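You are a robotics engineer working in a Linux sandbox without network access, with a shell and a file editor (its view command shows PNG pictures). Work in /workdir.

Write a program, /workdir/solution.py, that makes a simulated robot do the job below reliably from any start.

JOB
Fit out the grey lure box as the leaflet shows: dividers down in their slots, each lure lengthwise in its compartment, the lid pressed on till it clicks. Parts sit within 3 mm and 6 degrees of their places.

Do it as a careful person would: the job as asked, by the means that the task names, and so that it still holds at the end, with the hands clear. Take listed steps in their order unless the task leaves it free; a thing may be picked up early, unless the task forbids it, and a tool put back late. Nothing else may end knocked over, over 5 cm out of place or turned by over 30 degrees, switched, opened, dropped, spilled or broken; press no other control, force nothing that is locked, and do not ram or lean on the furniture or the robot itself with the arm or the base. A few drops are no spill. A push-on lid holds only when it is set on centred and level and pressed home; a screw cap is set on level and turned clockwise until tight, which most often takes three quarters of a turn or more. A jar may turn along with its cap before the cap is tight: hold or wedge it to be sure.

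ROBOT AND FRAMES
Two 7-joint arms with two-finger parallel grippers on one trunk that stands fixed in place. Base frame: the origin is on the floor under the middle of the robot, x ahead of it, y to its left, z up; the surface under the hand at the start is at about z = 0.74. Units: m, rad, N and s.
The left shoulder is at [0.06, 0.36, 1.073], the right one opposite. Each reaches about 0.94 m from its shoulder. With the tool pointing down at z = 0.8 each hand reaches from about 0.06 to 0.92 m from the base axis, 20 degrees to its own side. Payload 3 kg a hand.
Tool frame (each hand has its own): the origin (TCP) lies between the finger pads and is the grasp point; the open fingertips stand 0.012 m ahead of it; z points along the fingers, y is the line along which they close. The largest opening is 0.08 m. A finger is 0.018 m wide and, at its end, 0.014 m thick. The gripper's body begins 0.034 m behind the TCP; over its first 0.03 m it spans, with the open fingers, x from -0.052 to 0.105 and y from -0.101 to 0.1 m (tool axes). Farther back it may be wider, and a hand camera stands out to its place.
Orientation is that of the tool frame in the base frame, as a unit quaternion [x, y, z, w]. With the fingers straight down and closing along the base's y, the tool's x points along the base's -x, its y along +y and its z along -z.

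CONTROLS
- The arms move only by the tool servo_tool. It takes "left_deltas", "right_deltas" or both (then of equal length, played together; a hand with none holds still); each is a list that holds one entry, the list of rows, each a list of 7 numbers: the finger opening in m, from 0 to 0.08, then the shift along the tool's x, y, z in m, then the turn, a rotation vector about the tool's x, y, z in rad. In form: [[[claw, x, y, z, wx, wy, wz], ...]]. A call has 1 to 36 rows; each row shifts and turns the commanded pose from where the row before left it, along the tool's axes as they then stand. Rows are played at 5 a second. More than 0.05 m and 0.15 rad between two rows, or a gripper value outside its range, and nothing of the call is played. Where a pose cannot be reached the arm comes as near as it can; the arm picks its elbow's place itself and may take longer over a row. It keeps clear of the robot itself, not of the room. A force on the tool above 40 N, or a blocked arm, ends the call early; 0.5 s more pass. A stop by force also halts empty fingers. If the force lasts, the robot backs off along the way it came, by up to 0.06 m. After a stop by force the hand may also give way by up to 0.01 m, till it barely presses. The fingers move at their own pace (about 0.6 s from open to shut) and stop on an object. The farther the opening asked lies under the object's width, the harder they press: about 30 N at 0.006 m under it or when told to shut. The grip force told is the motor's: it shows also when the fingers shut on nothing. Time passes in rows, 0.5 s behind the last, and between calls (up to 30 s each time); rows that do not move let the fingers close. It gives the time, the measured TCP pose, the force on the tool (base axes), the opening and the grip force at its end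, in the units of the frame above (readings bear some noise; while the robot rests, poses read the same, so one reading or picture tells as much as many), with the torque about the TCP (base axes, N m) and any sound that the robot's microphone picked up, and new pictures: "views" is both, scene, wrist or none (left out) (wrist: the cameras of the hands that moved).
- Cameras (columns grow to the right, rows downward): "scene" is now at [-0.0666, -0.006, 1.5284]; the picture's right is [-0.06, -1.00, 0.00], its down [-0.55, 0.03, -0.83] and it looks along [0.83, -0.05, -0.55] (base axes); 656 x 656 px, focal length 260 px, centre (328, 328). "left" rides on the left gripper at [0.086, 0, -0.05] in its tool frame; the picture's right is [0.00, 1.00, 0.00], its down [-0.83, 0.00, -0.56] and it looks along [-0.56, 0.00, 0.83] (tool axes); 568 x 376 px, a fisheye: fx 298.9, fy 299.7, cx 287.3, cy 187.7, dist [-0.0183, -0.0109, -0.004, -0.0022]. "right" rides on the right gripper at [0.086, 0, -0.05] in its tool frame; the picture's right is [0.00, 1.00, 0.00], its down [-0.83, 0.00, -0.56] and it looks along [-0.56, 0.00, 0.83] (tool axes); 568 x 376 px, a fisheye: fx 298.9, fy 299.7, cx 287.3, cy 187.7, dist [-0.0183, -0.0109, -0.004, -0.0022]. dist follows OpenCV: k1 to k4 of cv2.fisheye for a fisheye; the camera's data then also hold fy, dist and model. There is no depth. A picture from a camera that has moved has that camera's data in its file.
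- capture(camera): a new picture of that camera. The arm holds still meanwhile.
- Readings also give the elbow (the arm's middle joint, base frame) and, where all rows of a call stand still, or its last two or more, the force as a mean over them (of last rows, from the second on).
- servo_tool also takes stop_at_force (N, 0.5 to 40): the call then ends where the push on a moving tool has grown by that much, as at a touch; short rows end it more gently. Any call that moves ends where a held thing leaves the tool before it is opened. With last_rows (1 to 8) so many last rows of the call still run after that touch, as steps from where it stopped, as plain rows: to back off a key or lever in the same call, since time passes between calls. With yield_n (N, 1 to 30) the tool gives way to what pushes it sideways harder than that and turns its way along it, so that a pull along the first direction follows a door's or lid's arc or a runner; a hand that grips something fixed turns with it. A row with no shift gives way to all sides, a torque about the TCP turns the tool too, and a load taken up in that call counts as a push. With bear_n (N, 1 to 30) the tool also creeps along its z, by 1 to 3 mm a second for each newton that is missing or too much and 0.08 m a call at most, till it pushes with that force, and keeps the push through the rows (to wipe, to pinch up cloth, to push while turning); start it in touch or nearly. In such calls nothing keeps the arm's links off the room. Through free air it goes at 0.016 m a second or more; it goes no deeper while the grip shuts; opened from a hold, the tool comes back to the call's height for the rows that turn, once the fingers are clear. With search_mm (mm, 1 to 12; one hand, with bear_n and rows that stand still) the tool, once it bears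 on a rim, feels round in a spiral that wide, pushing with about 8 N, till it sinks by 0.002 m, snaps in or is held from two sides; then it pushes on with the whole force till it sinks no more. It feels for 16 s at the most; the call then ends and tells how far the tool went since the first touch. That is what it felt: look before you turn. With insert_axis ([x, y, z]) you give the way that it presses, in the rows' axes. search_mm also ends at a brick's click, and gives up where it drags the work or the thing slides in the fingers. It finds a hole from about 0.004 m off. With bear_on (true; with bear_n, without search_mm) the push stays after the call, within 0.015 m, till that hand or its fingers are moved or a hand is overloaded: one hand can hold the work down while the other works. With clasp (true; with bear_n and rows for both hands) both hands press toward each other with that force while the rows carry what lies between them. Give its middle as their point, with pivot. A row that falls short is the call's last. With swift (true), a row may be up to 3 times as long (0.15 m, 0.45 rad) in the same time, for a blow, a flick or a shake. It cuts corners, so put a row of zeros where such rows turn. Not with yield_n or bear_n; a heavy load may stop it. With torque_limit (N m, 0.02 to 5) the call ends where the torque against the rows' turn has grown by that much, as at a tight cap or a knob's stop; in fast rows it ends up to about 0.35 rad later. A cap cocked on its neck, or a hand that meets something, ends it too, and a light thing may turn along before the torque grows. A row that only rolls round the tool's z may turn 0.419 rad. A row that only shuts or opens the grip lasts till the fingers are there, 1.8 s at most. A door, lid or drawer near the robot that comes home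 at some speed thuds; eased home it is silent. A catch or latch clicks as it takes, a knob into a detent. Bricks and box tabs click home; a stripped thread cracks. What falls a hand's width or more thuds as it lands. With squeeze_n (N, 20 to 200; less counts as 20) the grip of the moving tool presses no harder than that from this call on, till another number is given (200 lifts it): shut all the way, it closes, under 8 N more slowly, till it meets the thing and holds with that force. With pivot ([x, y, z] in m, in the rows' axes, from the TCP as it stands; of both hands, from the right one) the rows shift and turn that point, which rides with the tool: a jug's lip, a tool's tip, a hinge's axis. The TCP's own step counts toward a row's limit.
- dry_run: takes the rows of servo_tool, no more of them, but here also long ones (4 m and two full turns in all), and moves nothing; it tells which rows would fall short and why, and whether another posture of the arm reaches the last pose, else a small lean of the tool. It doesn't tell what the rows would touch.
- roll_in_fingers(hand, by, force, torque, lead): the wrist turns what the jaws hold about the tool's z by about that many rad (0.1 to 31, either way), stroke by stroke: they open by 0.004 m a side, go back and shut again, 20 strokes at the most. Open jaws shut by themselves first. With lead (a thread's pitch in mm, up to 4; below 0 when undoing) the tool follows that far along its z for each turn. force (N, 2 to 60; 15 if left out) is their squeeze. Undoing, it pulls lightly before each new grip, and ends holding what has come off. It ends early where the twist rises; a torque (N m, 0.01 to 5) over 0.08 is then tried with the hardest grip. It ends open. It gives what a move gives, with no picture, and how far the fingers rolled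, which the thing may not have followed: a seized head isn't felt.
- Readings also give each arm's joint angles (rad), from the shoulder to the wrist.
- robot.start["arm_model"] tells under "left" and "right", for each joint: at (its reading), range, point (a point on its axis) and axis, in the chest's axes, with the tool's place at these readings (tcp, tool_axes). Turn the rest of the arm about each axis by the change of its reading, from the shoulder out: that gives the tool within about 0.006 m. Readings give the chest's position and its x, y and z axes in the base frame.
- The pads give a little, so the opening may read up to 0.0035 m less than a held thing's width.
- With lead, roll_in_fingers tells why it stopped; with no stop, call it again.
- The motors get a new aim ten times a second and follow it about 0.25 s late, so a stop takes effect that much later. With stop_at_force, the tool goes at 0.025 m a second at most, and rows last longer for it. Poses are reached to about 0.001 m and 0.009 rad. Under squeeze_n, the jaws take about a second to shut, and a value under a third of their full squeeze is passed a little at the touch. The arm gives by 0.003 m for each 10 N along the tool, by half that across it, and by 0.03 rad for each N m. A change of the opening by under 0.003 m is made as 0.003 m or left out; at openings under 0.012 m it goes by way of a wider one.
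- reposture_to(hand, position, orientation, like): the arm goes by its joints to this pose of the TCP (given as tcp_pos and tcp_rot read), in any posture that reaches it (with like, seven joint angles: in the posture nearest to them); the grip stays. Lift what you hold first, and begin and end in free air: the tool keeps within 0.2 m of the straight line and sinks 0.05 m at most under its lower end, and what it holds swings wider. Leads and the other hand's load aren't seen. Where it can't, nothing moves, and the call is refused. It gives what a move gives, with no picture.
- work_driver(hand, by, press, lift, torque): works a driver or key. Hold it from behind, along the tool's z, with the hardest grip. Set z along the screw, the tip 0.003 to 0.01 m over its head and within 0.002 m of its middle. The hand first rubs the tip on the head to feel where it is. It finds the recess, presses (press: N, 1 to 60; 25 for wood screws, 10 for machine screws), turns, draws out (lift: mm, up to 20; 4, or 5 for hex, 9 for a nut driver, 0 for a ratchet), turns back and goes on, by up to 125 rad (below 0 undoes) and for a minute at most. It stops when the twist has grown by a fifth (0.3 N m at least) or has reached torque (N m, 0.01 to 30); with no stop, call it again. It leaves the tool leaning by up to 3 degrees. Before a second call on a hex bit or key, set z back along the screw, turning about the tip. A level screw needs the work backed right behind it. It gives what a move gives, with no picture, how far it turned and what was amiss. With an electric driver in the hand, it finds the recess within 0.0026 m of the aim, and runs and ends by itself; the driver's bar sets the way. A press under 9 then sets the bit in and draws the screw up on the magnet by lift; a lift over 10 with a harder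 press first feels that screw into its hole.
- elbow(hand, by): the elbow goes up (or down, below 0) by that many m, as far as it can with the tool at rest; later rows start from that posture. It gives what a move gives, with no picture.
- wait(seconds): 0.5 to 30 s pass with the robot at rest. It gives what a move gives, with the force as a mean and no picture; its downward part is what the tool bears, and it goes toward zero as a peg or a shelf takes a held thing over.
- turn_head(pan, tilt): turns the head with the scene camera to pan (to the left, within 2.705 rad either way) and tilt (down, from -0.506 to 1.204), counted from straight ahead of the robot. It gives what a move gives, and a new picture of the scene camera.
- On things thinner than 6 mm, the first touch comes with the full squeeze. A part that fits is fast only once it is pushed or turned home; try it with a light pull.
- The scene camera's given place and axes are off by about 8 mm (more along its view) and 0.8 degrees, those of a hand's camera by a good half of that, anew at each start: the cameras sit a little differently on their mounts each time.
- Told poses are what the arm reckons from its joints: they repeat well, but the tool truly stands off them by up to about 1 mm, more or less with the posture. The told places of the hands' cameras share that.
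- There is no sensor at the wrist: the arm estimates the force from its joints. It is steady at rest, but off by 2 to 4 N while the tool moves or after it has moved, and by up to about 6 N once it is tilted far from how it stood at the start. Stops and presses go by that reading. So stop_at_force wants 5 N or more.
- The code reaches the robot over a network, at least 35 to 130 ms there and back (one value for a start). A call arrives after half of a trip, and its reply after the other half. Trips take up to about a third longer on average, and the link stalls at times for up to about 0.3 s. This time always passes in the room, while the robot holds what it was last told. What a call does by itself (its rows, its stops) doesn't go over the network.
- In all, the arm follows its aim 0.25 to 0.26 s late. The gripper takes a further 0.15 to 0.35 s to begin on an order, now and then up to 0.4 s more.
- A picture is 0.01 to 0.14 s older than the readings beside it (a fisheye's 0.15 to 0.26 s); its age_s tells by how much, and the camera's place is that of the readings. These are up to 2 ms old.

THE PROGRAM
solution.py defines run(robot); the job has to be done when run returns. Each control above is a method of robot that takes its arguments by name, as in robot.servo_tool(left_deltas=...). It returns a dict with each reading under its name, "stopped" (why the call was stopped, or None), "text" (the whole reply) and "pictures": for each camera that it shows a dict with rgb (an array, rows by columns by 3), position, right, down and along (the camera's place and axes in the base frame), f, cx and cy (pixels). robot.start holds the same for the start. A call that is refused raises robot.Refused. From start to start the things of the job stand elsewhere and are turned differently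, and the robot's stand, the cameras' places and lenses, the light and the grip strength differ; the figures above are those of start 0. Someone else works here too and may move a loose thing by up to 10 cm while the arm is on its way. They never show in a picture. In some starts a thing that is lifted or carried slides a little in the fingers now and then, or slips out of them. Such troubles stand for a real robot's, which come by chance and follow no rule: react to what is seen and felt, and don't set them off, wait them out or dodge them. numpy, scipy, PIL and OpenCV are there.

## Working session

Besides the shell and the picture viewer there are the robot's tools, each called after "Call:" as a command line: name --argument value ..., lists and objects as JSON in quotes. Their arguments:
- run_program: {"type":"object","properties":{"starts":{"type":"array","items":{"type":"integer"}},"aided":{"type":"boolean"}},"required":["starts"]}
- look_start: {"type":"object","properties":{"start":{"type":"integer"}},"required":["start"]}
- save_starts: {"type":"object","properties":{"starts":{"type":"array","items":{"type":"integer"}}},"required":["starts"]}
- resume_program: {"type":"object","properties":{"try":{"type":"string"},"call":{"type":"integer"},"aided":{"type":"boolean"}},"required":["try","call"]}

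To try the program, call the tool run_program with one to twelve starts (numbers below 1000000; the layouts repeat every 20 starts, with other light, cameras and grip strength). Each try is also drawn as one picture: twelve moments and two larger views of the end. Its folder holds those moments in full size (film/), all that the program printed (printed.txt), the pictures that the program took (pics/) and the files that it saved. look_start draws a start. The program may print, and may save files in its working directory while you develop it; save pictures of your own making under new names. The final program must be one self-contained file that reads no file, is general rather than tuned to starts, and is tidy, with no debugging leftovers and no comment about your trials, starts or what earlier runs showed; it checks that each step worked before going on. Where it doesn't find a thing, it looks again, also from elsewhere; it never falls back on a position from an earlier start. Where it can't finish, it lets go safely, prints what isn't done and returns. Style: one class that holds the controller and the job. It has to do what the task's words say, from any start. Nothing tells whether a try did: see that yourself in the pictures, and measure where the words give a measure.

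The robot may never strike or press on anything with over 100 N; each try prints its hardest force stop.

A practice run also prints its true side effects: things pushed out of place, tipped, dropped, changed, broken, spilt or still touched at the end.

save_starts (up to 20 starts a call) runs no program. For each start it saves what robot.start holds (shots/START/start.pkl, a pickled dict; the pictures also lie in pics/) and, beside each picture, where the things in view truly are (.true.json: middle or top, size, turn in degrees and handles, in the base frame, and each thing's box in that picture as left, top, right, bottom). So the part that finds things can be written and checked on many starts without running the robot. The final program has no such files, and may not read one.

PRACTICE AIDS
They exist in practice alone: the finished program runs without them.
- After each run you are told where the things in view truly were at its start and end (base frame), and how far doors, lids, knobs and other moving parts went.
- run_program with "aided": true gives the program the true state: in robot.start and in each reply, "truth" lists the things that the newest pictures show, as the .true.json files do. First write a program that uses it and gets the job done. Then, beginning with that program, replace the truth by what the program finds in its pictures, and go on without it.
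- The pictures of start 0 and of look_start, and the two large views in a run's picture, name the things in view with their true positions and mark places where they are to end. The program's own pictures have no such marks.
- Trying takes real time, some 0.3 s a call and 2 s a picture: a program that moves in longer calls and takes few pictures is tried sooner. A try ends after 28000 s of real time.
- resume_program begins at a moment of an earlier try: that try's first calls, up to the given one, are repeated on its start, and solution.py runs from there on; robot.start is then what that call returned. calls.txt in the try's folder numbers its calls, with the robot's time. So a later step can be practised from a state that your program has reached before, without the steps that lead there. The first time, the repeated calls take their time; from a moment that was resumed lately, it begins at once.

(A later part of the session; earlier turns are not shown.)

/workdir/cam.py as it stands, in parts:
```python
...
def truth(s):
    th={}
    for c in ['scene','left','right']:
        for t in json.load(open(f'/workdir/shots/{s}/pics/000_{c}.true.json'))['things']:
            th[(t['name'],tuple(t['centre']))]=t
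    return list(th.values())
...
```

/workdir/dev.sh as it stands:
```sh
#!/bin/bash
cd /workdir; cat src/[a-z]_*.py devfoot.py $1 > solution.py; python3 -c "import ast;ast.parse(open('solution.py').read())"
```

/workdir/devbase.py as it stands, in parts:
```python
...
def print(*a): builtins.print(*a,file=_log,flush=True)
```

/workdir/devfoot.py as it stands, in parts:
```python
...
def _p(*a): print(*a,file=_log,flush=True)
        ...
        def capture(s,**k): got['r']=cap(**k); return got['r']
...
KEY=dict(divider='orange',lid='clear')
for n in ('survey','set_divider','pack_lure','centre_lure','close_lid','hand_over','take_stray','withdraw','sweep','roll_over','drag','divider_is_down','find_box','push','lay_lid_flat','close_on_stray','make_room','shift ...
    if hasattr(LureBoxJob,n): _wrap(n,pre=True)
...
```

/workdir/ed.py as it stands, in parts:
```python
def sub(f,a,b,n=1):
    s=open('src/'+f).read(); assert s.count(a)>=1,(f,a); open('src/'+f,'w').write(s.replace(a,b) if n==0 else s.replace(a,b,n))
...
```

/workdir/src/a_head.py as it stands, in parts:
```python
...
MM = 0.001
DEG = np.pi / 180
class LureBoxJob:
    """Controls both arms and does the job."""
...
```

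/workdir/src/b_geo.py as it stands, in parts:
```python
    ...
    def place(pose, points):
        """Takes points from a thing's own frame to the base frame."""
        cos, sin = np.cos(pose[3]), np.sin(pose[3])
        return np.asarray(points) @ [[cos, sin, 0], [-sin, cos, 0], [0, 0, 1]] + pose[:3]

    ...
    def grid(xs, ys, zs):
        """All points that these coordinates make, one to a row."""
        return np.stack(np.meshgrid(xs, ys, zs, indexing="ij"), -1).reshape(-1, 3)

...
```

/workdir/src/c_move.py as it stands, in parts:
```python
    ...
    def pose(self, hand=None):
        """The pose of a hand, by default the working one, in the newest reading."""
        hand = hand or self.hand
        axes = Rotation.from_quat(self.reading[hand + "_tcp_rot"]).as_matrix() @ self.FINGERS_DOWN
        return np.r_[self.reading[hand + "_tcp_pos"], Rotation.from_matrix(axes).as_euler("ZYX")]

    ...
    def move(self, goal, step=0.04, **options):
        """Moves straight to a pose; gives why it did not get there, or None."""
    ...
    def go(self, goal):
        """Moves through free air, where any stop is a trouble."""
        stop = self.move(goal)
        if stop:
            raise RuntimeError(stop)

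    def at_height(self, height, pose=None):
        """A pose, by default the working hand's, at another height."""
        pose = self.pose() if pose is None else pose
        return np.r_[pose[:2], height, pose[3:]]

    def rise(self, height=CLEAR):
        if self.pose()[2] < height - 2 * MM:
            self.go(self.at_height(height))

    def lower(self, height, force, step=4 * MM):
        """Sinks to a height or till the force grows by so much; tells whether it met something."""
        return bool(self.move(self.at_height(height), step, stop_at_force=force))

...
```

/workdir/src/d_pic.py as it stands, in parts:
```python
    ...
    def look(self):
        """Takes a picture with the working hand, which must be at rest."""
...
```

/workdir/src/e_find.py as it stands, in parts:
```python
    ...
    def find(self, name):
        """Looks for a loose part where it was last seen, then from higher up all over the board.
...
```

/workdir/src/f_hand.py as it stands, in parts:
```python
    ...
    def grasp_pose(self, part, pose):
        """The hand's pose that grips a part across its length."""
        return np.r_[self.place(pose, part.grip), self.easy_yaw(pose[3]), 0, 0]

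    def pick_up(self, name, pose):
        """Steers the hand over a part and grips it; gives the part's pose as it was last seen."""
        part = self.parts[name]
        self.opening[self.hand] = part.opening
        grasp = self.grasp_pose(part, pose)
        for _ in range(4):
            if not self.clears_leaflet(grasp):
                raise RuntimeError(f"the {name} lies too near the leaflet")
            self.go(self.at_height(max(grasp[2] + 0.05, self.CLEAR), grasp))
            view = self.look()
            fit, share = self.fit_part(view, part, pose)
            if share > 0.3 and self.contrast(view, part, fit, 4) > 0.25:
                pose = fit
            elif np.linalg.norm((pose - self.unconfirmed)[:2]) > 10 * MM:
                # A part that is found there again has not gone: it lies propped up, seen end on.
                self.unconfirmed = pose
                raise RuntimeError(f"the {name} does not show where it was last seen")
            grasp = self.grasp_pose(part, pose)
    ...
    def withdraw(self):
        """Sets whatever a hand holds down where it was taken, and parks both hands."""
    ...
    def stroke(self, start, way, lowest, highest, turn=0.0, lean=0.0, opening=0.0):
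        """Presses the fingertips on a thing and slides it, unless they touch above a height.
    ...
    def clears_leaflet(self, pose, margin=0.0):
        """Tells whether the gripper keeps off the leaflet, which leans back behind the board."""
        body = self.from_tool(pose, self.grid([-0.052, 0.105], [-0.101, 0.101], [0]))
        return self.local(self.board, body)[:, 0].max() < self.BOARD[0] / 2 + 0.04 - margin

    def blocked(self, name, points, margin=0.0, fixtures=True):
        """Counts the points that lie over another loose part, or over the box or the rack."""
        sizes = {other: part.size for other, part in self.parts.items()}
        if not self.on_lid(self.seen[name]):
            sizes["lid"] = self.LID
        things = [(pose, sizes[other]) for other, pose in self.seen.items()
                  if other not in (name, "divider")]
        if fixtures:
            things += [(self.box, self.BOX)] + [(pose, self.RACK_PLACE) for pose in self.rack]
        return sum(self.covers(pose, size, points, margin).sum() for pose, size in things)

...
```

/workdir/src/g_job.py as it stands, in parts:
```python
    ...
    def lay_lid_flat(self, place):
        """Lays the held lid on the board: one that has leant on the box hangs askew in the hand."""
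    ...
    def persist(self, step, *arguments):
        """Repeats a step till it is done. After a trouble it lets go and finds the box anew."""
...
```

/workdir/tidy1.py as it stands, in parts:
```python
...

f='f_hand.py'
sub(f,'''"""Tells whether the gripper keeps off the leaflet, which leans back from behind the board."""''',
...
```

View /workdir/runs/065_start202/film.png

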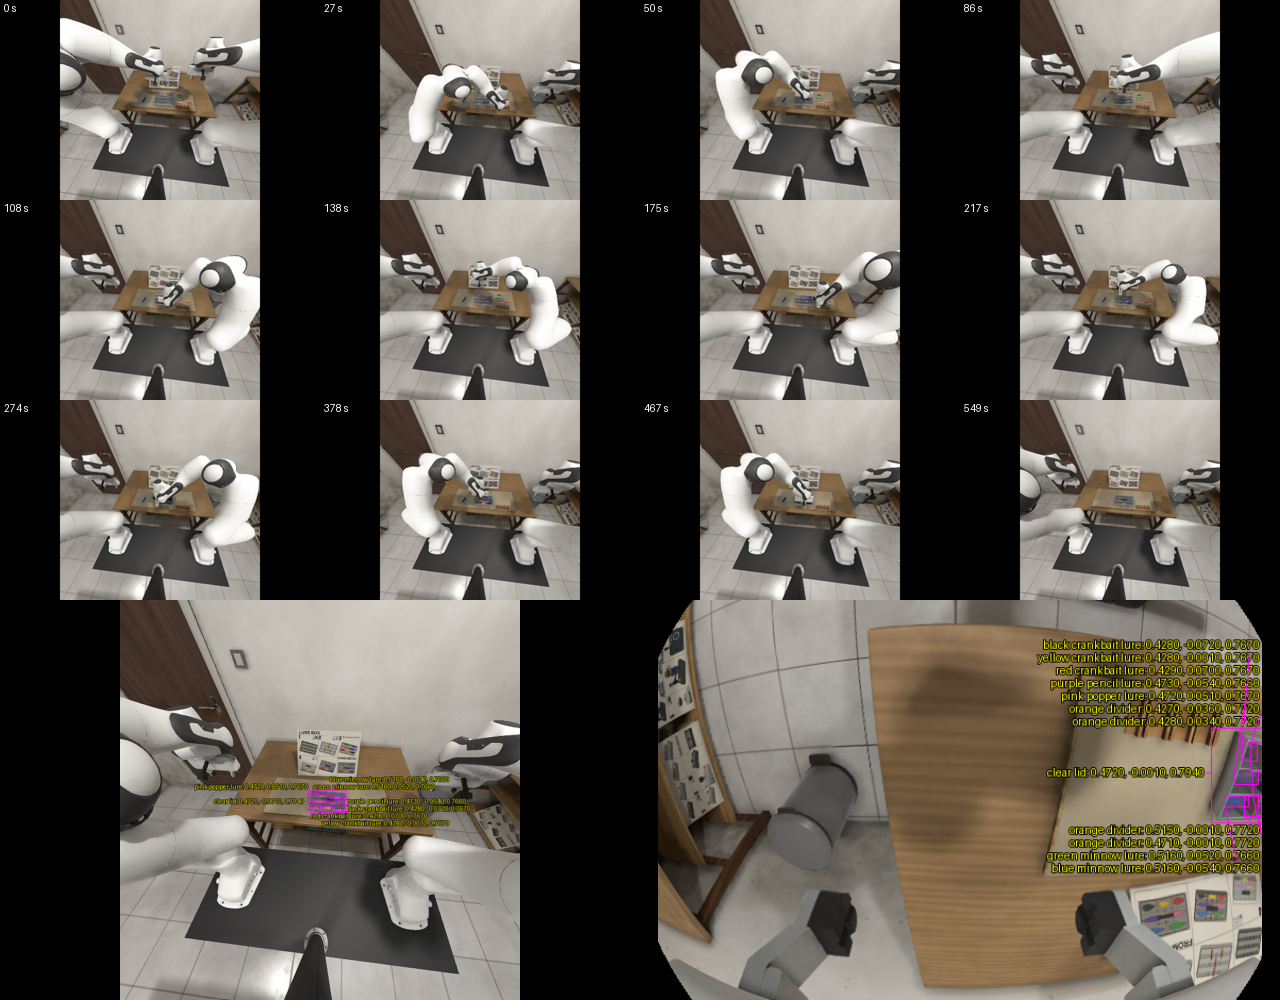

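Call:
run_program --starts '[210,211,212,213,214,215,216,217,218,219]'

```text
start 210: the program ran to its end; ended at 659 s after 445 calls; force stops 0; side effects: none; picture: runs/066_start210/film.png
truly, at the start (base frame, m): orange divider middle [0.358, -0.065, 0.771], turned -90.0 degrees; orange divider middle [0.358, -0.107, 0.771], turned -90.0 degrees; orange divider middle [0.358, -0.149, 0.771], turned -90.0 degrees; orange divider middle [0.358, -0.191, 0.771], turned -90.0 degrees; green minnow lure middle [0.48, -0.095, 0.762], turned -75.0 degrees; blue minnow lure middle [0.555, 0.16, 0.762], turned -75.0 degrees; pink popper lure middle [0.425, -0.095, 0.763], turned -88.0 degrees; purple pencil lure middle [0.555, 0.03, 0.762], turned -74.0 degrees; red crankbait lure middle [0.425, -0.205, 0.763], turned -80.0 degrees; yellow crankbait lure middle [0.575, 0.27, 0.763], turned -80.0 degrees; black crankbait lure middle [0.535, -0.095, 0.763], turned -80.0 degrees; clear lid middle [0.406, 0.331, 0.767], turned 171.0 degrees; lure box leaflet middle [0.744, 0.046, 0.873], turned -92.0 degrees; lure packing board middle [0.47, 0.1, 0.753], turned -90.0 degrees; grey lure box middle [0.425, 0.1, 0.771], turned -90.0 degrees
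truly, at the end (base frame, m): orange divider middle [0.467, 0.1, 0.772], turned -90.0 degrees; orange divider middle [0.423, 0.1, 0.772], turned -90.0 degrees; orange divider middle [0.379, 0.135, 0.772], turned -90.0 degrees; orange divider middle [0.379, 0.065, 0.772], turned -90.0 degrees; green minnow lure middle [0.466, 0.149, 0.766], turned -54.0 degrees; blue minnow lure middle [0.598, 0.189, 0.762], turned -73.0 degrees; pink popper lure middle [0.422, 0.149, 0.767], turned -84.0 degrees; purple pencil lure middle [0.424, 0.047, 0.766], turned -53.0 degrees; red crankbait lure middle [0.378, 0.171, 0.767], turned -62.0 degrees; yellow crankbait lure middle [0.378, 0.098, 0.767], turned 57.0 degrees; black crankbait lure middle [0.378, 0.035, 0.767], turned -62.0 degrees; clear lid middle [0.406, 0.331, 0.767], turned 171.0 degrees
Trouble: the divider left the fingers
Trouble: the blue does not show where it was last seen
Trouble: the blue lies too near the leaflet
Trouble: the blue lies too near the leaflet
Trouble: the blue lies too near the leaflet
Trouble: the blue lies too near the leaflet
Trouble: the blue lies too near the leaflet
Trouble: the blue lies too near the leaflet
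Trouble: the blue lies too near the leaflet
Trouble: the blue lies too near the leaflet
Trouble: the blue lies too near the leaflet
Trouble: the blue lies too near the leaflet
Trouble: the blue lies too near the leaflet
Trouble: the blue lies too near the leaflet
Trouble: the blue lies too near the leaflet
Trouble: the blue lies too near the leaflet
Trouble: the blue lies too near the leaflet
Not done: the blue lure, centring the purple lure, centring the blue lure, centring the black lure, centring the green lure, centring the pink lure, centring the red lure, centring the yellow lure, the lid

start 211: the program ran to its end; ended at 436 s after 338 calls; force stops 0; side effects: none; picture: runs/066_start211/film.png
truly, at the start (base frame, m): orange divider middle [0.558, -0.065, 0.771], turned -90.0 degrees; orange divider middle [0.558, -0.107, 0.771], turned -90.0 degrees; orange divider middle [0.558, -0.149, 0.771], turned -90.0 degrees; orange divider middle [0.558, -0.191, 0.771], turned -90.0 degrees; green minnow lure middle [0.68, -0.095, 0.762], turned -71.0 degrees; blue minnow lure middle [0.755, 0.16, 0.762], turned -71.0 degrees; pink popper lure middle [0.625, -0.095, 0.763], turned -87.0 degrees; purple pencil lure middle [0.755, 0.03, 0.762], turned -70.0 degrees; red crankbait lure middle [0.625, -0.205, 0.763], turned -78.0 degrees; yellow crankbait lure middle [0.775, 0.27, 0.763], turned -78.0 degrees; black crankbait lure middle [0.735, -0.095, 0.763], turned -78.0 degrees; clear lid middle [0.555, 0.401, 0.765], turned -86.0 degrees; grey lure box middle [0.625, 0.1, 0.771], turned -90.0 degrees; lure packing board middle [0.67, 0.1, 0.753], turned -90.0 degrees
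truly, at the end (base frame, m): orange divider middle [0.667, 0.1, 0.772], turned -90.0 degrees; orange divider middle [0.622, 0.101, 0.772], turned -90.0 degrees; orange divider middle [0.579, 0.136, 0.772], turned -90.0 degrees; orange divider middle [0.579, 0.065, 0.772], turned -90.0 degrees; green minnow lure middle [0.669, 0.153, 0.766], turned -77.0 degrees; blue minnow lure middle [0.668, 0.048, 0.766], turned -77.0 degrees; pink popper lure middle [0.623, 0.153, 0.767], turned -88.0 degrees; purple pencil lure middle [0.623, 0.048, 0.766], turned -77.0 degrees; red crankbait lure middle [0.579, 0.17, 0.767], turned -82.0 degrees; yellow crankbait lure middle [0.58, 0.1, 0.767], turned -81.0 degrees; black crankbait lure middle [0.58, 0.031, 0.767], turned -81.0 degrees; clear lid middle [0.623, 0.101, 0.794], turned -90.0 degrees
The box is fitted out.

start 212: the program ran to its end; ended at 441 s after 354 calls; force stops 0; side effects: none; picture: runs/066_start212/film.png
truly, at the start (base frame, m): orange divider middle [0.408, -0.115, 0.771], turned -90.0 degrees; orange divider middle [0.408, -0.157, 0.771], turned -90.0 degrees; orange divider middle [0.408, -0.199, 0.771], turned -90.0 degrees; orange divider middle [0.408, -0.241, 0.771], turned -90.0 degrees; green minnow lure middle [0.53, -0.145, 0.762], turned -75.0 degrees; blue minnow lure middle [0.605, 0.11, 0.762], turned -75.0 degrees; pink popper lure middle [0.475, -0.145, 0.763], turned -88.0 degrees; purple pencil lure middle [0.605, -0.02, 0.762], turned -74.0 degrees; red crankbait lure middle [0.475, -0.255, 0.763], turned -80.0 degrees; yellow crankbait lure middle [0.625, 0.22, 0.763], turned -80.0 degrees; black crankbait lure middle [0.585, -0.145, 0.763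], turned -80.0 degrees; clear lid middle [0.458, 0.343, 0.767], turned 24.0 degrees; lure box leaflet middle [0.811, 0.065, 0.873], turned -95.0 degrees; lure packing board middle [0.52, 0.05, 0.753], turned -90.0 degrees; grey lure box middle [0.475, 0.05, 0.771], turned -90.0 degrees
truly, at the end (base frame, m): orange divider middle [0.517, 0.047, 0.772], turned -90.0 degrees; orange divider middle [0.472, 0.048, 0.772], turned -90.0 degrees; orange divider middle [0.428, 0.083, 0.772], turned -90.0 degrees; orange divider middle [0.428, 0.013, 0.772], turned -90.0 degrees; green minnow lure middle [0.517, 0.1, 0.766], turned -75.0 degrees; blue minnow lure middle [0.517, -0.005, 0.766], turned -75.0 degrees; pink popper lure middle [0.473, 0.101, 0.767], turned -90.0 degrees; purple pencil lure middle [0.473, -0.005, 0.766], turned -74.0 degrees; red crankbait lure middle [0.429, 0.118, 0.767], turned -81.0 degrees; yellow crankbait lure middle [0.429, 0.048, 0.767], turned -80.0 degrees; black crankbait lure middle [0.427, -0.022, 0.767], turned -83.0 degrees; clear lid middle [0.472, 0.048, 0.794], turned 89.0 degrees
The box is fitted out.

start 213: the program ran to its end; ended at 424 s after 322 calls; force stops 0; side effects: none; picture: runs/066_start213/film.png
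truly, at the start (base frame, m): orange divider middle [0.408, -0.165, 0.771], turned -90.0 degrees; orange divider middle [0.408, -0.207, 0.771], turned -90.0 degrees; orange divider middle [0.408, -0.249, 0.771], turned -90.0 degrees; orange divider middle [0.408, -0.291, 0.771], turned -90.0 degrees; green minnow lure middle [0.53, -0.195, 0.762], turned -75.0 degrees; blue minnow lure middle [0.605, 0.06, 0.762], turned -75.0 degrees; pink popper lure middle [0.475, -0.195, 0.763], turned -88.0 degrees; purple pencil lure middle [0.605, -0.07, 0.762], turned -75.0 degrees; red crankbait lure middle [0.475, -0.305, 0.763], turned -80.0 degrees; yellow crankbait lure middle [0.625, 0.17, 0.763], turned -80.0 degrees; black crankbait lure middle [0.585, -0.195, 0.763], turned -80.0 degrees; clear lid middle [0.461, 0.323, 0.767], turned -87.0 degrees; grey lure box middle [0.475, 0.0, 0.771], turned -90.0 degrees; lure packing board middle [0.52, 0.0, 0.753], turned -90.0 degrees; lure box leaflet middle [0.803, 0.056, 0.873], turned -94.0 degrees
truly, at the end (base frame, m): orange divider middle [0.518, 0.0, 0.772], turned -90.0 degrees; orange divider middle [0.474, 0.0, 0.772], turned -90.0 degrees; orange divider middle [0.43, 0.036, 0.772], turned -90.0 degrees; orange divider middle [0.429, -0.034, 0.772], turned -90.0 degrees; green minnow lure middle [0.518, 0.054, 0.766], turned -72.0 degrees; blue minnow lure middle [0.517, -0.052, 0.766], turned -73.0 degrees; pink popper lure middle [0.474, 0.052, 0.767], turned -89.0 degrees; purple pencil lure middle [0.474, -0.053, 0.766], turned -72.0 degrees; red crankbait lure middle [0.43, 0.071, 0.767], turned -79.0 degrees; yellow crankbait lure middle [0.43, 0.001, 0.767], turned -79.0 degrees; black crankbait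 lure middle [0.429, -0.071, 0.767], turned -78.0 degrees; clear lid middle [0.474, 0.001, 0.794], turned -90.0 degrees
The box is fitted out.

start 214: the program ran to its end; ended at 473 s after 355 calls; force stops 0; side effects: none; picture: runs/066_start214/film.png
truly, at the start (base frame, m): orange divider middle [0.508, -0.115, 0.771], turned -90.0 degrees; orange divider middle [0.508, -0.157, 0.771], turned -90.0 degrees; orange divider middle [0.508, -0.199, 0.771], turned -90.0 degrees; orange divider middle [0.508, -0.241, 0.771], turned -90.0 degrees; green minnow lure middle [0.63, -0.145, 0.762], turned -73.0 degrees; blue minnow lure middle [0.705, 0.11, 0.762], turned -73.0 degrees; pink popper lure middle [0.575, -0.145, 0.763], turned -88.0 degrees; purple pencil lure middle [0.705, -0.02, 0.762], turned -72.0 degrees; red crankbait lure middle [0.575, -0.255, 0.763], turned -79.0 degrees; yellow crankbait lure middle [0.725, 0.22, 0.763], turned -79.0 degrees; black crankbait lure middle [0.685, -0.145, 0.763], turned -79.0 degrees; clear lid middle [0.53, 0.296, 0.767], turned 99.0 degrees; grey lure box middle [0.575, 0.05, 0.771], turned -90.0 degrees; lure packing board middle [0.62, 0.05, 0.753], turned -90.0 degrees; lure box leaflet middle [0.9, 0.063, 0.873], turned -86.0 degrees
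truly, at the end (base frame, m): orange divider middle [0.596, 0.05, 0.772], turned -90.0 degrees; orange divider middle [0.552, 0.051, 0.772], turned -90.0 degrees; orange divider middle [0.509, 0.086, 0.772], turned -90.0 degrees; orange divider middle [0.509, 0.016, 0.772], turned -90.0 degrees; green minnow lure middle [0.597, 0.104, 0.766], turned -66.0 degrees; blue minnow lure middle [0.597, -0.002, 0.766], turned -67.0 degrees; pink popper lure middle [0.553, 0.104, 0.767], turned -88.0 degrees; purple pencil lure middle [0.553, -0.002, 0.766], turned -66.0 degrees; red crankbait lure middle [0.508, 0.121, 0.767], turned -75.0 degrees; yellow crankbait lure middle [0.509, 0.051, 0.767], turned -74.0 degrees; black crankbait lure middle [0.509, -0.02, 0.767], turned -76.0 degrees; clear lid middle [0.553, 0.051, 0.794], turned 90.0 degrees
Trouble: the purple does not show where it was last seen
The box is fitted out.

start 215: the program ran to its end; ended at 760 s after 524 calls; force stops 0; side effects: none; picture: runs/066_start215/film.png
truly, at the start (base frame, m): orange divider middle [0.558, -0.065, 0.771], turned -90.0 degrees; orange divider middle [0.558, -0.107, 0.771], turned -90.0 degrees; orange divider middle [0.558, -0.149, 0.771], turned -90.0 degrees; orange divider middle [0.558, -0.191, 0.771], turned -90.0 degrees; green minnow lure middle [0.68, -0.095, 0.762], turned -73.0 degrees; blue minnow lure middle [0.755, 0.16, 0.762], turned -73.0 degrees; pink popper lure middle [0.625, -0.095, 0.763], turned -88.0 degrees; purple pencil lure middle [0.755, 0.03, 0.762], turned -73.0 degrees; red crankbait lure middle [0.625, -0.205, 0.763], turned -79.0 degrees; yellow crankbait lure middle [0.775, 0.27, 0.763], turned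 -79.0 degrees; black crankbait lure middle [0.735, -0.095, 0.763], turned -79.0 degrees; clear lid middle [0.585, 0.425, 0.767], turned -81.0 degrees; grey lure box middle [0.625, 0.1, 0.771], turned -90.0 degrees; lure packing board middle [0.67, 0.1, 0.753], turned -90.0 degrees
truly, at the end (base frame, m): orange divider middle [0.67, 0.101, 0.772], turned -90.0 degrees; orange divider middle [0.626, 0.1, 0.772], turned -90.0 degrees; orange divider middle [0.582, 0.136, 0.772], turned -90.0 degrees; orange divider middle [0.581, 0.065, 0.772], turned -90.0 degrees; green minnow lure middle [0.67, 0.153, 0.766], turned -76.0 degrees; blue minnow lure middle [0.67, 0.048, 0.766], turned -76.0 degrees; pink popper lure middle [0.625, 0.153, 0.767], turned -89.0 degrees; purple pencil lure middle [0.626, 0.047, 0.766], turned -76.0 degrees; red crankbait lure middle [0.582, 0.171, 0.767], turned -81.0 degrees; yellow crankbait lure middle [0.581, 0.101, 0.767], turned -80.0 degrees; black crankbait lure middle [0.582, 0.029, 0.767], turned -82.0 degrees; clear lid middle [0.625, 0.101, 0.794], turned -90.0 degrees
Trouble: the divider left the fingers
Trouble: the divider left the fingers
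Trouble: the blue left the fingers
The box is fitted out.

start 216: the program ran to its end; ended at 432 s after 338 calls; force stops 0; side effects: none; picture: runs/066_start216/film.png
truly, at the start (base frame, m): orange divider middle [0.458, -0.165, 0.771], turned -90.0 degrees; orange divider middle [0.458, -0.207, 0.771], turned -90.0 degrees; orange divider middle [0.458, -0.249, 0.771], turned -90.0 degrees; orange divider middle [0.458, -0.291, 0.771], turned -90.0 degrees; green minnow lure middle [0.58, -0.195, 0.762], turned -74.0 degrees; blue minnow lure middle [0.655, 0.06, 0.762], turned -74.0 degrees; pink popper lure middle [0.525, -0.195, 0.763], turned -88.0 degrees; purple pencil lure middle [0.655, -0.07, 0.762], turned -74.0 degrees; red crankbait lure middle [0.525, -0.305, 0.763], turned -80.0 degrees; yellow crankbait lure middle [0.675, 0.17, 0.763], turned -80.0 degrees; black crankbait lure middle [0.635, -0.195, 0.763], turned -80.0 degrees; clear lid middle [0.501, 0.32, 0.767], turned -63.0 degrees; lure box leaflet middle [0.865, -0.028, 0.873], turned -97.0 degrees; grey lure box middle [0.525, 0.0, 0.771], turned -90.0 degrees; lure packing board middle [0.57, 0.0, 0.753], turned -90.0 degrees
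truly, at the end (base frame, m): orange divider middle [0.569, 0.001, 0.772], turned -90.0 degrees; orange divider middle [0.525, 0.0, 0.772], turned -90.0 degrees; orange divider middle [0.481, 0.036, 0.772], turned -90.0 degrees; orange divider middle [0.48, -0.035, 0.772], turned -90.0 degrees; green minnow lure middle [0.569, 0.053, 0.766], turned -74.0 degrees; blue minnow lure middle [0.569, -0.052, 0.766], turned -73.0 degrees; pink popper lure middle [0.525, 0.054, 0.767], turned -89.0 degrees; purple pencil lure middle [0.526, -0.052, 0.766], turned -73.0 degrees; red crankbait lure middle [0.48, 0.072, 0.767], turned -80.0 degrees; yellow crankbait lure middle [0.48, 0.0, 0.767], turned -80.0 degrees; black crankbait lure middle [0.48, -0.07, 0.767], turned -81.0 degrees; clear lid middle [0.525, 0.001, 0.794], turned -90.0 degrees
The box is fitted out.

start 217: the program ran to its end; ended at 434 s after 327 calls; force stops 0; side effects: none; picture: runs/066_start217/film.png
truly, at the start (base frame, m): orange divider middle [0.458, -0.065, 0.771], turned -90.0 degrees; orange divider middle [0.458, -0.107, 0.771], turned -90.0 degrees; orange divider middle [0.458, -0.149, 0.771], turned -90.0 degrees; orange divider middle [0.458, -0.191, 0.771], turned -90.0 degrees; green minnow lure middle [0.58, -0.095, 0.762], turned -74.0 degrees; blue minnow lure middle [0.655, 0.16, 0.762], turned -74.0 degrees; pink popper lure middle [0.525, -0.095, 0.763], turned -88.0 degrees; purple pencil lure middle [0.655, 0.03, 0.762], turned -74.0 degrees; red crankbait lure middle [0.525, -0.205, 0.763], turned -80.0 degrees; yellow crankbait lure middle [0.675, 0.27, 0.763], turned -80.0 degrees; black crankbait lure middle [0.635, -0.095, 0.763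], turned -80.0 degrees; clear lid middle [0.502, 0.375, 0.767], turned -103.0 degrees; grey lure box middle [0.525, 0.1, 0.771], turned -90.0 degrees; lure packing board middle [0.57, 0.1, 0.753], turned -90.0 degrees
truly, at the end (base frame, m): orange divider middle [0.569, 0.1, 0.772], turned -90.0 degrees; orange divider middle [0.525, 0.1, 0.772], turned -90.0 degrees; orange divider middle [0.48, 0.136, 0.772], turned -90.0 degrees; orange divider middle [0.48, 0.066, 0.772], turned -90.0 degrees; green minnow lure middle [0.569, 0.154, 0.766], turned -73.0 degrees; blue minnow lure middle [0.569, 0.047, 0.766], turned -74.0 degrees; pink popper lure middle [0.525, 0.153, 0.767], turned -89.0 degrees; purple pencil lure middle [0.525, 0.047, 0.766], turned -73.0 degrees; red crankbait lure middle [0.48, 0.171, 0.767], turned -79.0 degrees; yellow crankbait lure middle [0.481, 0.1, 0.767], turned -79.0 degrees; black crankbait lure middle [0.481, 0.03, 0.767], turned -80.0 degrees; clear lid middle [0.525, 0.1, 0.794], turned -90.0 degrees
The box is fitted out.

start 218: the program ran to its end; ended at 590 s after 435 calls; force stops 0; side effects: none; picture: runs/066_start218/film.png
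truly, at the start (base frame, m): orange divider middle [0.508, -0.015, 0.771], turned -90.0 degrees; orange divider middle [0.508, -0.057, 0.771], turned -90.0 degrees; orange divider middle [0.508, -0.099, 0.771], turned -90.0 degrees; orange divider middle [0.508, -0.141, 0.771], turned -90.0 degrees; green minnow lure middle [0.63, -0.045, 0.762], turned -75.0 degrees; blue minnow lure middle [0.705, 0.21, 0.762], turned -75.0 degrees; pink popper lure middle [0.575, -0.045, 0.763], turned -88.0 degrees; purple pencil lure middle [0.705, 0.08, 0.762], turned -75.0 degrees; red crankbait lure middle [0.575, -0.155, 0.763], turned -80.0 degrees; yellow crankbait lure middle [0.725, 0.32, 0.763], turned -80.0 degrees; black crankbait lure middle [0.685, -0.045, 0.763], turned -80.0 degrees; clear lid middle [0.564, 0.41, 0.767], turned -80.0 degrees; grey lure box middle [0.575, 0.15, 0.771], turned -90.0 degrees; lure packing board middle [0.62, 0.15, 0.753], turned -90.0 degrees
truly, at the end (base frame, m): orange divider middle [0.617, 0.151, 0.772], turned -90.0 degrees; orange divider middle [0.573, 0.151, 0.772], turned -90.0 degrees; orange divider middle [0.529, 0.187, 0.772], turned -90.0 degrees; orange divider middle [0.529, 0.117, 0.772], turned -90.0 degrees; green minnow lure middle [0.618, 0.204, 0.766], turned -77.0 degrees; blue minnow lure middle [0.618, 0.099, 0.766], turned -77.0 degrees; pink popper lure middle [0.574, 0.203, 0.767], turned -89.0 degrees; purple pencil lure middle [0.574, 0.098, 0.766], turned -76.0 degrees; red crankbait lure middle [0.529, 0.222, 0.767], turned -81.0 degrees; yellow crankbait lure middle [0.53, 0.151, 0.767], turned -82.0 degrees; black crankbait lure middle [0.529, 0.081, 0.767], turned -83.0 degrees; clear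 lid middle [0.573, 0.152, 0.794], turned -90.0 degrees
Trouble: the lid left the fingers
Trouble: the lid slid in the fingers
Trouble: the lid does not go over the box's rim
Trouble: the lid left the fingers
The box is fitted out.

start 219: the program ran to its end; ended at 410 s after 319 calls; force stops 0; side effects: none; picture: runs/066_start219/film.png
truly, at the start (base frame, m): orange divider middle [0.408, -0.065, 0.771], turned -90.0 degrees; orange divider middle [0.408, -0.107, 0.771], turned -90.0 degrees; orange divider middle [0.408, -0.149, 0.771], turned -90.0 degrees; orange divider middle [0.408, -0.191, 0.771], turned -90.0 degrees; green minnow lure middle [0.53, -0.095, 0.762], turned -72.0 degrees; blue minnow lure middle [0.605, 0.16, 0.762], turned -72.0 degrees; pink popper lure middle [0.475, -0.095, 0.763], turned -88.0 degrees; purple pencil lure middle [0.605, 0.03, 0.762], turned -71.0 degrees; red crankbait lure middle [0.475, -0.205, 0.763], turned -78.0 degrees; yellow crankbait lure middle [0.625, 0.27, 0.763], turned -78.0 degrees; black crankbait lure middle [0.585, -0.095, 0.763], turned -78.0 degrees; clear lid middle [0.416, 0.393, 0.766], turned -87.0 degrees; lure box leaflet middle [0.814, 0.175, 0.873], turned -82.0 degrees; grey lure box middle [0.475, 0.1, 0.771], turned -90.0 degrees; lure packing board middle [0.52, 0.1, 0.753], turned -90.0 degrees
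truly, at the end (base frame, m): orange divider middle [0.52, 0.1, 0.772], turned -90.0 degrees; orange divider middle [0.476, 0.1, 0.772], turned -90.0 degrees; orange divider middle [0.431, 0.135, 0.772], turned -90.0 degrees; orange divider middle [0.432, 0.065, 0.772], turned -90.0 degrees; green minnow lure middle [0.52, 0.153, 0.766], turned -75.0 degrees; blue minnow lure middle [0.52, 0.047, 0.766], turned -75.0 degrees; pink popper lure middle [0.475, 0.153, 0.767], turned -89.0 degrees; purple pencil lure middle [0.475, 0.047, 0.766], turned -74.0 degrees; red crankbait lure middle [0.43, 0.171, 0.767], turned -79.0 degrees; yellow crankbait lure middle [0.432, 0.101, 0.767], turned -80.0 degrees; black crankbait lure middle [0.431, 0.03, 0.767], turned -82.0 degrees; clear lid middle [0.475, 0.1, 0.794], turned -90.0 degrees
The box is fitted out.
```

```bash
cd /workdir && python3 - <<'E'
from cam import truth
import numpy as np
for s in range(20):
    T=truth(s); l=[t for t in T if 'leaflet' in t['name']]; b=[t for t in T if 'board' in t['name']]
    if l and b: l=l[0]; print(s,np.round(np.array(l['centre'])-b[0]['centre'],3),l['size'],l['yaw'],l['tilt'],l['foot_top_z'])
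E
ls runs/066_start210/pics | grep png | tail -4; grep -c . runs/066_start210/calls.txt; python3 - <<'E'
import cv2,glob,numpy as np
F=sorted(glob.glob('/workdir/runs/066_start210/pics/*left.png')+glob.glob('/workdir/runs/066_start210/pics/*right.png'))
cv2.imwrite('/workdir/v/o.png',np.hstack([cv2.imread(f) for f in F[-2:]])); print(F[-2:])
E
```

```text
2 [0.299 0.022 0.12 ] [0.42, 0.193, 0.265] -88.0 0 [0.74, 1.005]
3 [ 0.299 -0.03   0.12 ] [0.42, 0.193, 0.265] -82.0 0 [0.74, 1.005]
4 [ 0.298 -0.013  0.12 ] [0.42, 0.193, 0.265] -91.0 0 [0.74, 1.005]
5 [ 0.28  -0.031  0.12 ] [0.42, 0.193, 0.265] -85.0 0 [0.74, 1.005]
6 [0.275 0.017 0.12 ] [0.42, 0.193, 0.265] -88.0 0 [0.74, 1.005]
8 [0.267 0.093 0.12 ] [0.42, 0.193, 0.265] -91.0 0 [0.74, 1.005]
9 [0.289 0.055 0.12 ] [0.42, 0.193, 0.265] -97.0 0 [0.74, 1.005]
10 [ 0.274 -0.053  0.12 ] [0.42, 0.193, 0.265] -92.0 0 [0.74, 1.005]
12 [0.291 0.014 0.12 ] [0.42, 0.193, 0.265] -95.0 0 [0.74, 1.005]
13 [0.283 0.056 0.12 ] [0.42, 0.193, 0.265] -94.0 0 [0.74, 1.005]
16 [ 0.295 -0.028  0.12 ] [0.42, 0.193, 0.265] -97.0 0 [0.74, 1.005]
19 [0.294 0.074 0.12 ] [0.42, 0.193, 0.265] -82.0 0 [0.74, 1.005]
479_left.png
481_left.png
488_left.png
490_left.png
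445
['/workdir/runs/066_start210/pics/488_left.png', '/workdir/runs/066_start210/pics/490_left.png']
```

View /workdir/v/o.png

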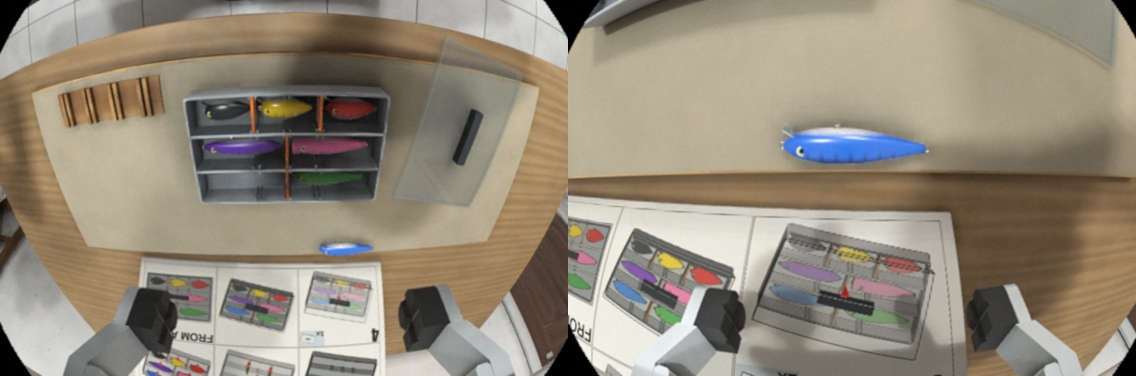

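```bash
cd /workdir && python3 - <<'E'
from ed import *
sub('f_hand.py','''            if not self.clears_leaflet(grasp):
                raise RuntimeError(f"the {name} lies too near the leaflet")
''','''            if not self.clears_leaflet(grasp):
                self.pull_back(name, pose)
                raise RuntimeError(f"the {name} lay too near the leaflet")
''')
sub('f_hand.py','''    def blocked(self, name, points, margin=0.0, fixtures=True):''','''    def pull_back(self, name, pose):
        """Slides a part away from the leaflet under the fingertips, which don't fit behind it."""
        part = self.parts[name]
        body = self.place(pose, part.points)
        ways = self.grid(np.arange(-120, 0, 5), np.arange(-60, 61, 20), [0]) * MM
        ways = [way for way in self.place(self.board, ways) - self.board[:3]
                if self.clears_leaflet(self.grasp_pose(part, pose + np.r_[way, 0]), 10 * MM)]
        way = min(ways, key=lambda way: self.blocked(name, np.linspace(body, body + way, 6))
                  + np.linalg.norm(way))
        top = pose[2] + part.size[2] / 2 + self.FINGERTIP
        self.stroke(pose[:3], way, top - 6 * MM, top + 8 * MM)
        self.seen[name] = pose + np.r_[way, 0]

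    def blocked(self, name, points, margin=0.0, fixtures=True):''')
E
sed -i "s/'make_room','shift_stray')/'make_room','shift_stray','pull_back')/" devfoot.py
cat > x9.py <<'E'

class Fresh:
    def __init__(s,robot):
        s._r=robot; P={h:robot.capture(camera=h)['pictures'][h] for h in ('left','right')}
        s.start=dict(robot.wait(seconds=0.5)); s.start['pictures']=P
    def __getattr__(s,k): return getattr(s._r,k)
def run(robot):
    j=LureBoxJob(Fresh(robot)); j.persist(j.survey); j.filled=set(j.SLOTS)
    print('blue',j.persist(j.pack_lure,'blue'))
    for n in j.LURES: j.persist(j.centre_lure,n)
    # put the lid far back, turned awkwardly
    j.lid_out=True; h=j.find('lid'); j.pick_up('lid',h)
    j.lay_lid_flat(np.r_[j.place(j.board,[0.062,0.31,j.parts['lid'].middle]),-110*DEG]); j.withdraw()
    print('lid',j.persist(j.close_lid))
    j.withdraw()
E
./dev.sh x9.py
```

```text
(no output)
```

Call:
resume_program --try "runs/066_start210" --call 445 --aided true

```text
start 210: the program crashed; ended at 864 s after 160 calls; force stops 0; side effects: none; picture: runs/067_start210/film.png
truly, at the start (base frame, m): orange divider middle [0.358, -0.065, 0.771], turned -90.0 degrees; orange divider middle [0.358, -0.107, 0.771], turned -90.0 degrees; orange divider middle [0.358, -0.149, 0.771], turned -90.0 degrees; orange divider middle [0.358, -0.191, 0.771], turned -90.0 degrees; green minnow lure middle [0.48, -0.095, 0.762], turned -75.0 degrees; blue minnow lure middle [0.555, 0.16, 0.762], turned -75.0 degrees; pink popper lure middle [0.425, -0.095, 0.763], turned -88.0 degrees; purple pencil lure middle [0.555, 0.03, 0.762], turned -74.0 degrees; red crankbait lure middle [0.425, -0.205, 0.763], turned -80.0 degrees; yellow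 crankbait lure middle [0.575, 0.27, 0.763], turned -80.0 degrees; black crankbait lure middle [0.535, -0.095, 0.763], turned -80.0 degrees; clear lid middle [0.406, 0.331, 0.767], turned 171.0 degrees; lure box leaflet middle [0.744, 0.046, 0.873], turned -92.0 degrees; lure packing board middle [0.47, 0.1, 0.753], turned -90.0 degrees; grey lure box middle [0.425, 0.1, 0.771], turned -90.0 degrees
truly, at the end (base frame, m): orange divider middle [0.467, 0.1, 0.772], turned -90.0 degrees; orange divider middle [0.423, 0.1, 0.772], turned -90.0 degrees; orange divider middle [0.379, 0.135, 0.772], turned -90.0 degrees; orange divider middle [0.379, 0.065, 0.772], turned -90.0 degrees; green minnow lure middle [0.467, 0.154, 0.766], turned -77.0 degrees; blue minnow lure middle [0.468, 0.048, 0.766], turned -78.0 degrees; pink popper lure middle [0.423, 0.153, 0.767], turned -89.0 degrees; purple pencil lure middle [0.424, 0.048, 0.766], turned -77.0 degrees; red crankbait lure middle [0.379, 0.169, 0.767], turned -82.0 degrees; yellow crankbait lure middle [0.379, 0.099, 0.767], turned -81.0 degrees; black crankbait lure middle [0.379, 0.029, 0.767], turned -83.0 degrees; clear lid middle [0.465, 0.368, 0.767], turned 123.0 degrees; grey lure box middle [0.423, 0.1, 0.771], turned -90.0 degrees; lure packing board middle [0.47, 0.1, 0.753], turned -90.0 degrees; lure box leaflet middle [0.744, 0.046, 0.873], turned -92.0 degrees
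Trouble: the blue lay too near the leaflet
Trouble: the blue lay too near the leaflet
blue True
Traceback (most recent call last):
  File "solution.py", line 1639, in run
    j.lay_lid_flat(np.r_[j.place(j.board,[0.062,0.31,j.parts['lid'].middle]),-110*DEG]); j.withdraw()
    ~~~~~~~~~~~~~~^^^^^^^^^^^^^^^^^^^^^^^^^^^^^^^^^^^^^^^^^^^^^^^^^^^^^^^^^^^^^^^^^^^^^
  File "solution.py", line 1592, in g
    try: r=f(j,*a,**k)
           ~^^^^^^^^^^
  File "solution.py", line 1490, in lay_lid_flat
    self.carry("lid", over)
    ~~~~~~~~~~^^^^^^^^^^^^^
  File "solution.py", line 943, in carry
    raise RuntimeError(f"the {name} left the fingers")
RuntimeError: the lid left the fingers
```

```bash
cd /workdir && grep -E -A2 'pull_back' runs/067_start210/log.txt | cut -c1-150 | head -20; grep -E 'find \(|\* play' runs/067_start210/log.txt | cut -c1-150
```

```text
  > pull_back (blue, [175.4  89.6 762.  -91.4]) t 676.2 left q [-1.9 -0.8  2.1] max q1 1.92
   - lower (0.776, 5, 0.003) = True at [175.9  91.  782.3   0.2  -0.2  -0. ] F [2.4, -2.0, -1.0] 
 ! pick_up the blue lay too near the leaflet
--
  > pull_back (blue, [170.8  88.8 762.  -91.5]) t 699.5 left q [-1.8 -1.   1.9] max q1 1.93
   - lower (0.776, 5, 0.003) = True at [170.   88.9 782.3  -0.1   0.2  -0.1] F [0.2, -1.3, -0.7] 
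 ! pick_up the blue lay too near the leaflet
 - find (blue) = [175.4  89.6 762.  -91.4] 
 - find (blue) = [170.8  88.8 762.  -91.5] 
 - find (blue) = [156.2  90.1 762.  -91.4] 
 - find (blue) = [132.3  90.  762.  -91. ] 
- find (lid) = [-16.5 231.5 772.3  -9.1] 
 * play stopped in row 8 (left hand): the held thing left the tool; the commanded pose is now the measured one ['heard: thud'] [ 58.4 278.3 875.1 -70.
```

```bash
cd /workdir && cat > x9.py <<'E'

class Fresh:
    def __init__(s,robot):
        s._r=robot; P={h:robot.capture(camera=h)['pictures'][h] for h in ('left','right')}
        s.start=dict(robot.wait(seconds=0.5)); s.start['pictures']=P
    def __getattr__(s,k): return getattr(s._r,k)
def run(robot):
    j=LureBoxJob(Fresh(robot)); j.persist(j.survey); j.filled=set(j.SLOTS)
    pose=j.find('blue'); part=j.parts['blue']; top=pose[2]+part.size[2]/2+j.FINGERTIP
    over=np.r_[pose[:2],j.CLEAR,0,0,0]; j.opening[j.hand]=0; j.go(j.at_height(j.CLEAR+0.02,over)); j.go(over)
    j.lower(top-6*MM,5,3*MM); j.move(j.pose()-[0,0,1.2*MM,0,0,0]); z=j.pose()[2]
    for k in range(7):
        r=j.move(j.at_height(z,j.pose()-[0.005,0,0,0,0,0]),3*MM,stop_at_force=15); v=j.look()
        t=[t for t in v.truth if 'blue' in t['name']]
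        _p('STEP',j.pose()[:3]*1000,bool(r),j.reading[j.hand+'_force'],t and (t[0]['centre'],t[0]['foot_top_z']))
    j.rise(j.CLEAR+0.02); j.withdraw()
E
./dev.sh x9.py
```

```text
(no output)
```

Call:
resume_program --try "runs/066_start210" --call 445 --aided true

```text
start 210: the program ran to its end; ended at 699 s after 41 calls; force stops 0; side effects: none; picture: runs/068_start210/film.png
truly, at the start (base frame, m): orange divider middle [0.358, -0.065, 0.771], turned -90.0 degrees; orange divider middle [0.358, -0.107, 0.771], turned -90.0 degrees; orange divider middle [0.358, -0.149, 0.771], turned -90.0 degrees; orange divider middle [0.358, -0.191, 0.771], turned -90.0 degrees; green minnow lure middle [0.48, -0.095, 0.762], turned -75.0 degrees; blue minnow lure middle [0.555, 0.16, 0.762], turned -75.0 degrees; pink popper lure middle [0.425, -0.095, 0.763], turned -88.0 degrees; purple pencil lure middle [0.555, 0.03, 0.762], turned -74.0 degrees; red crankbait lure middle [0.425, -0.205, 0.763], turned -80.0 degrees; yellow crankbait lure middle [0.575, 0.27, 0.763], turned -80.0 degrees; black crankbait lure middle [0.535, -0.095, 0.763], turned -80.0 degrees; clear lid middle [0.406, 0.331, 0.767], turned 171.0 degrees; lure box leaflet middle [0.744, 0.046, 0.873], turned -92.0 degrees; lure packing board middle [0.47, 0.1, 0.753], turned -90.0 degrees; grey lure box middle [0.425, 0.1, 0.771], turned -90.0 degrees
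truly, at the end (base frame, m): orange divider middle [0.467, 0.1, 0.772], turned -90.0 degrees; orange divider middle [0.423, 0.1, 0.772], turned -90.0 degrees; orange divider middle [0.379, 0.135, 0.772], turned -90.0 degrees; orange divider middle [0.379, 0.065, 0.772], turned -90.0 degrees; green minnow lure middle [0.466, 0.149, 0.766], turned -54.0 degrees; blue minnow lure middle [0.588, 0.189, 0.762], turned -74.0 degrees; pink popper lure middle [0.422, 0.149, 0.767], turned -84.0 degrees; purple pencil lure middle [0.424, 0.047, 0.766], turned -53.0 degrees; red crankbait lure middle [0.378, 0.171, 0.767], turned -62.0 degrees; yellow crankbait lure middle [0.378, 0.098, 0.767], turned -63.0 degrees; black crankbait lure middle [0.378, 0.035, 0.767], turned -62.0 degrees; clear lid middle [0.406, 0.331, 0.767], turned 171.0 degrees
```

```bash
cd /workdir && grep -E 'STEP' runs/068_start210/log.txt | cut -c1-150
```

```text
STEP [593.9 189.4 782.1] False [3.7, -0.4, 1.2] ([0.595, 0.189, 0.762], [0.754, 0.77])
STEP [588.4 189.6 782.3] False [4.1, -1.6, 2.4] ([0.59, 0.189, 0.762], [0.754, 0.77])
STEP [584.2 189.5 782.3] False [5.1, 0.1, 4.2] ([0.588, 0.189, 0.762], [0.754, 0.77])
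STEP [580.4 189.4 784.1] False [4.3, -1.2, 6.8] ([0.586, 0.189, 0.763], [0.753, 0.773])
STEP [576.  189.6 785.3] False [2.7, 0.7, 15.2] ([0.584, 0.189, 0.764], [0.752, 0.775])
STEP [571.5 189.9 784.8] False [4.2, 1.8, 22.7] ([0.582, 0.189, 0.764], [0.751, 0.776])
STEP [569.1 189.9 782.4] True [-2.2, -2.8, -0.8] ([0.588, 0.189, 0.762], [0.754, 0.77])
```

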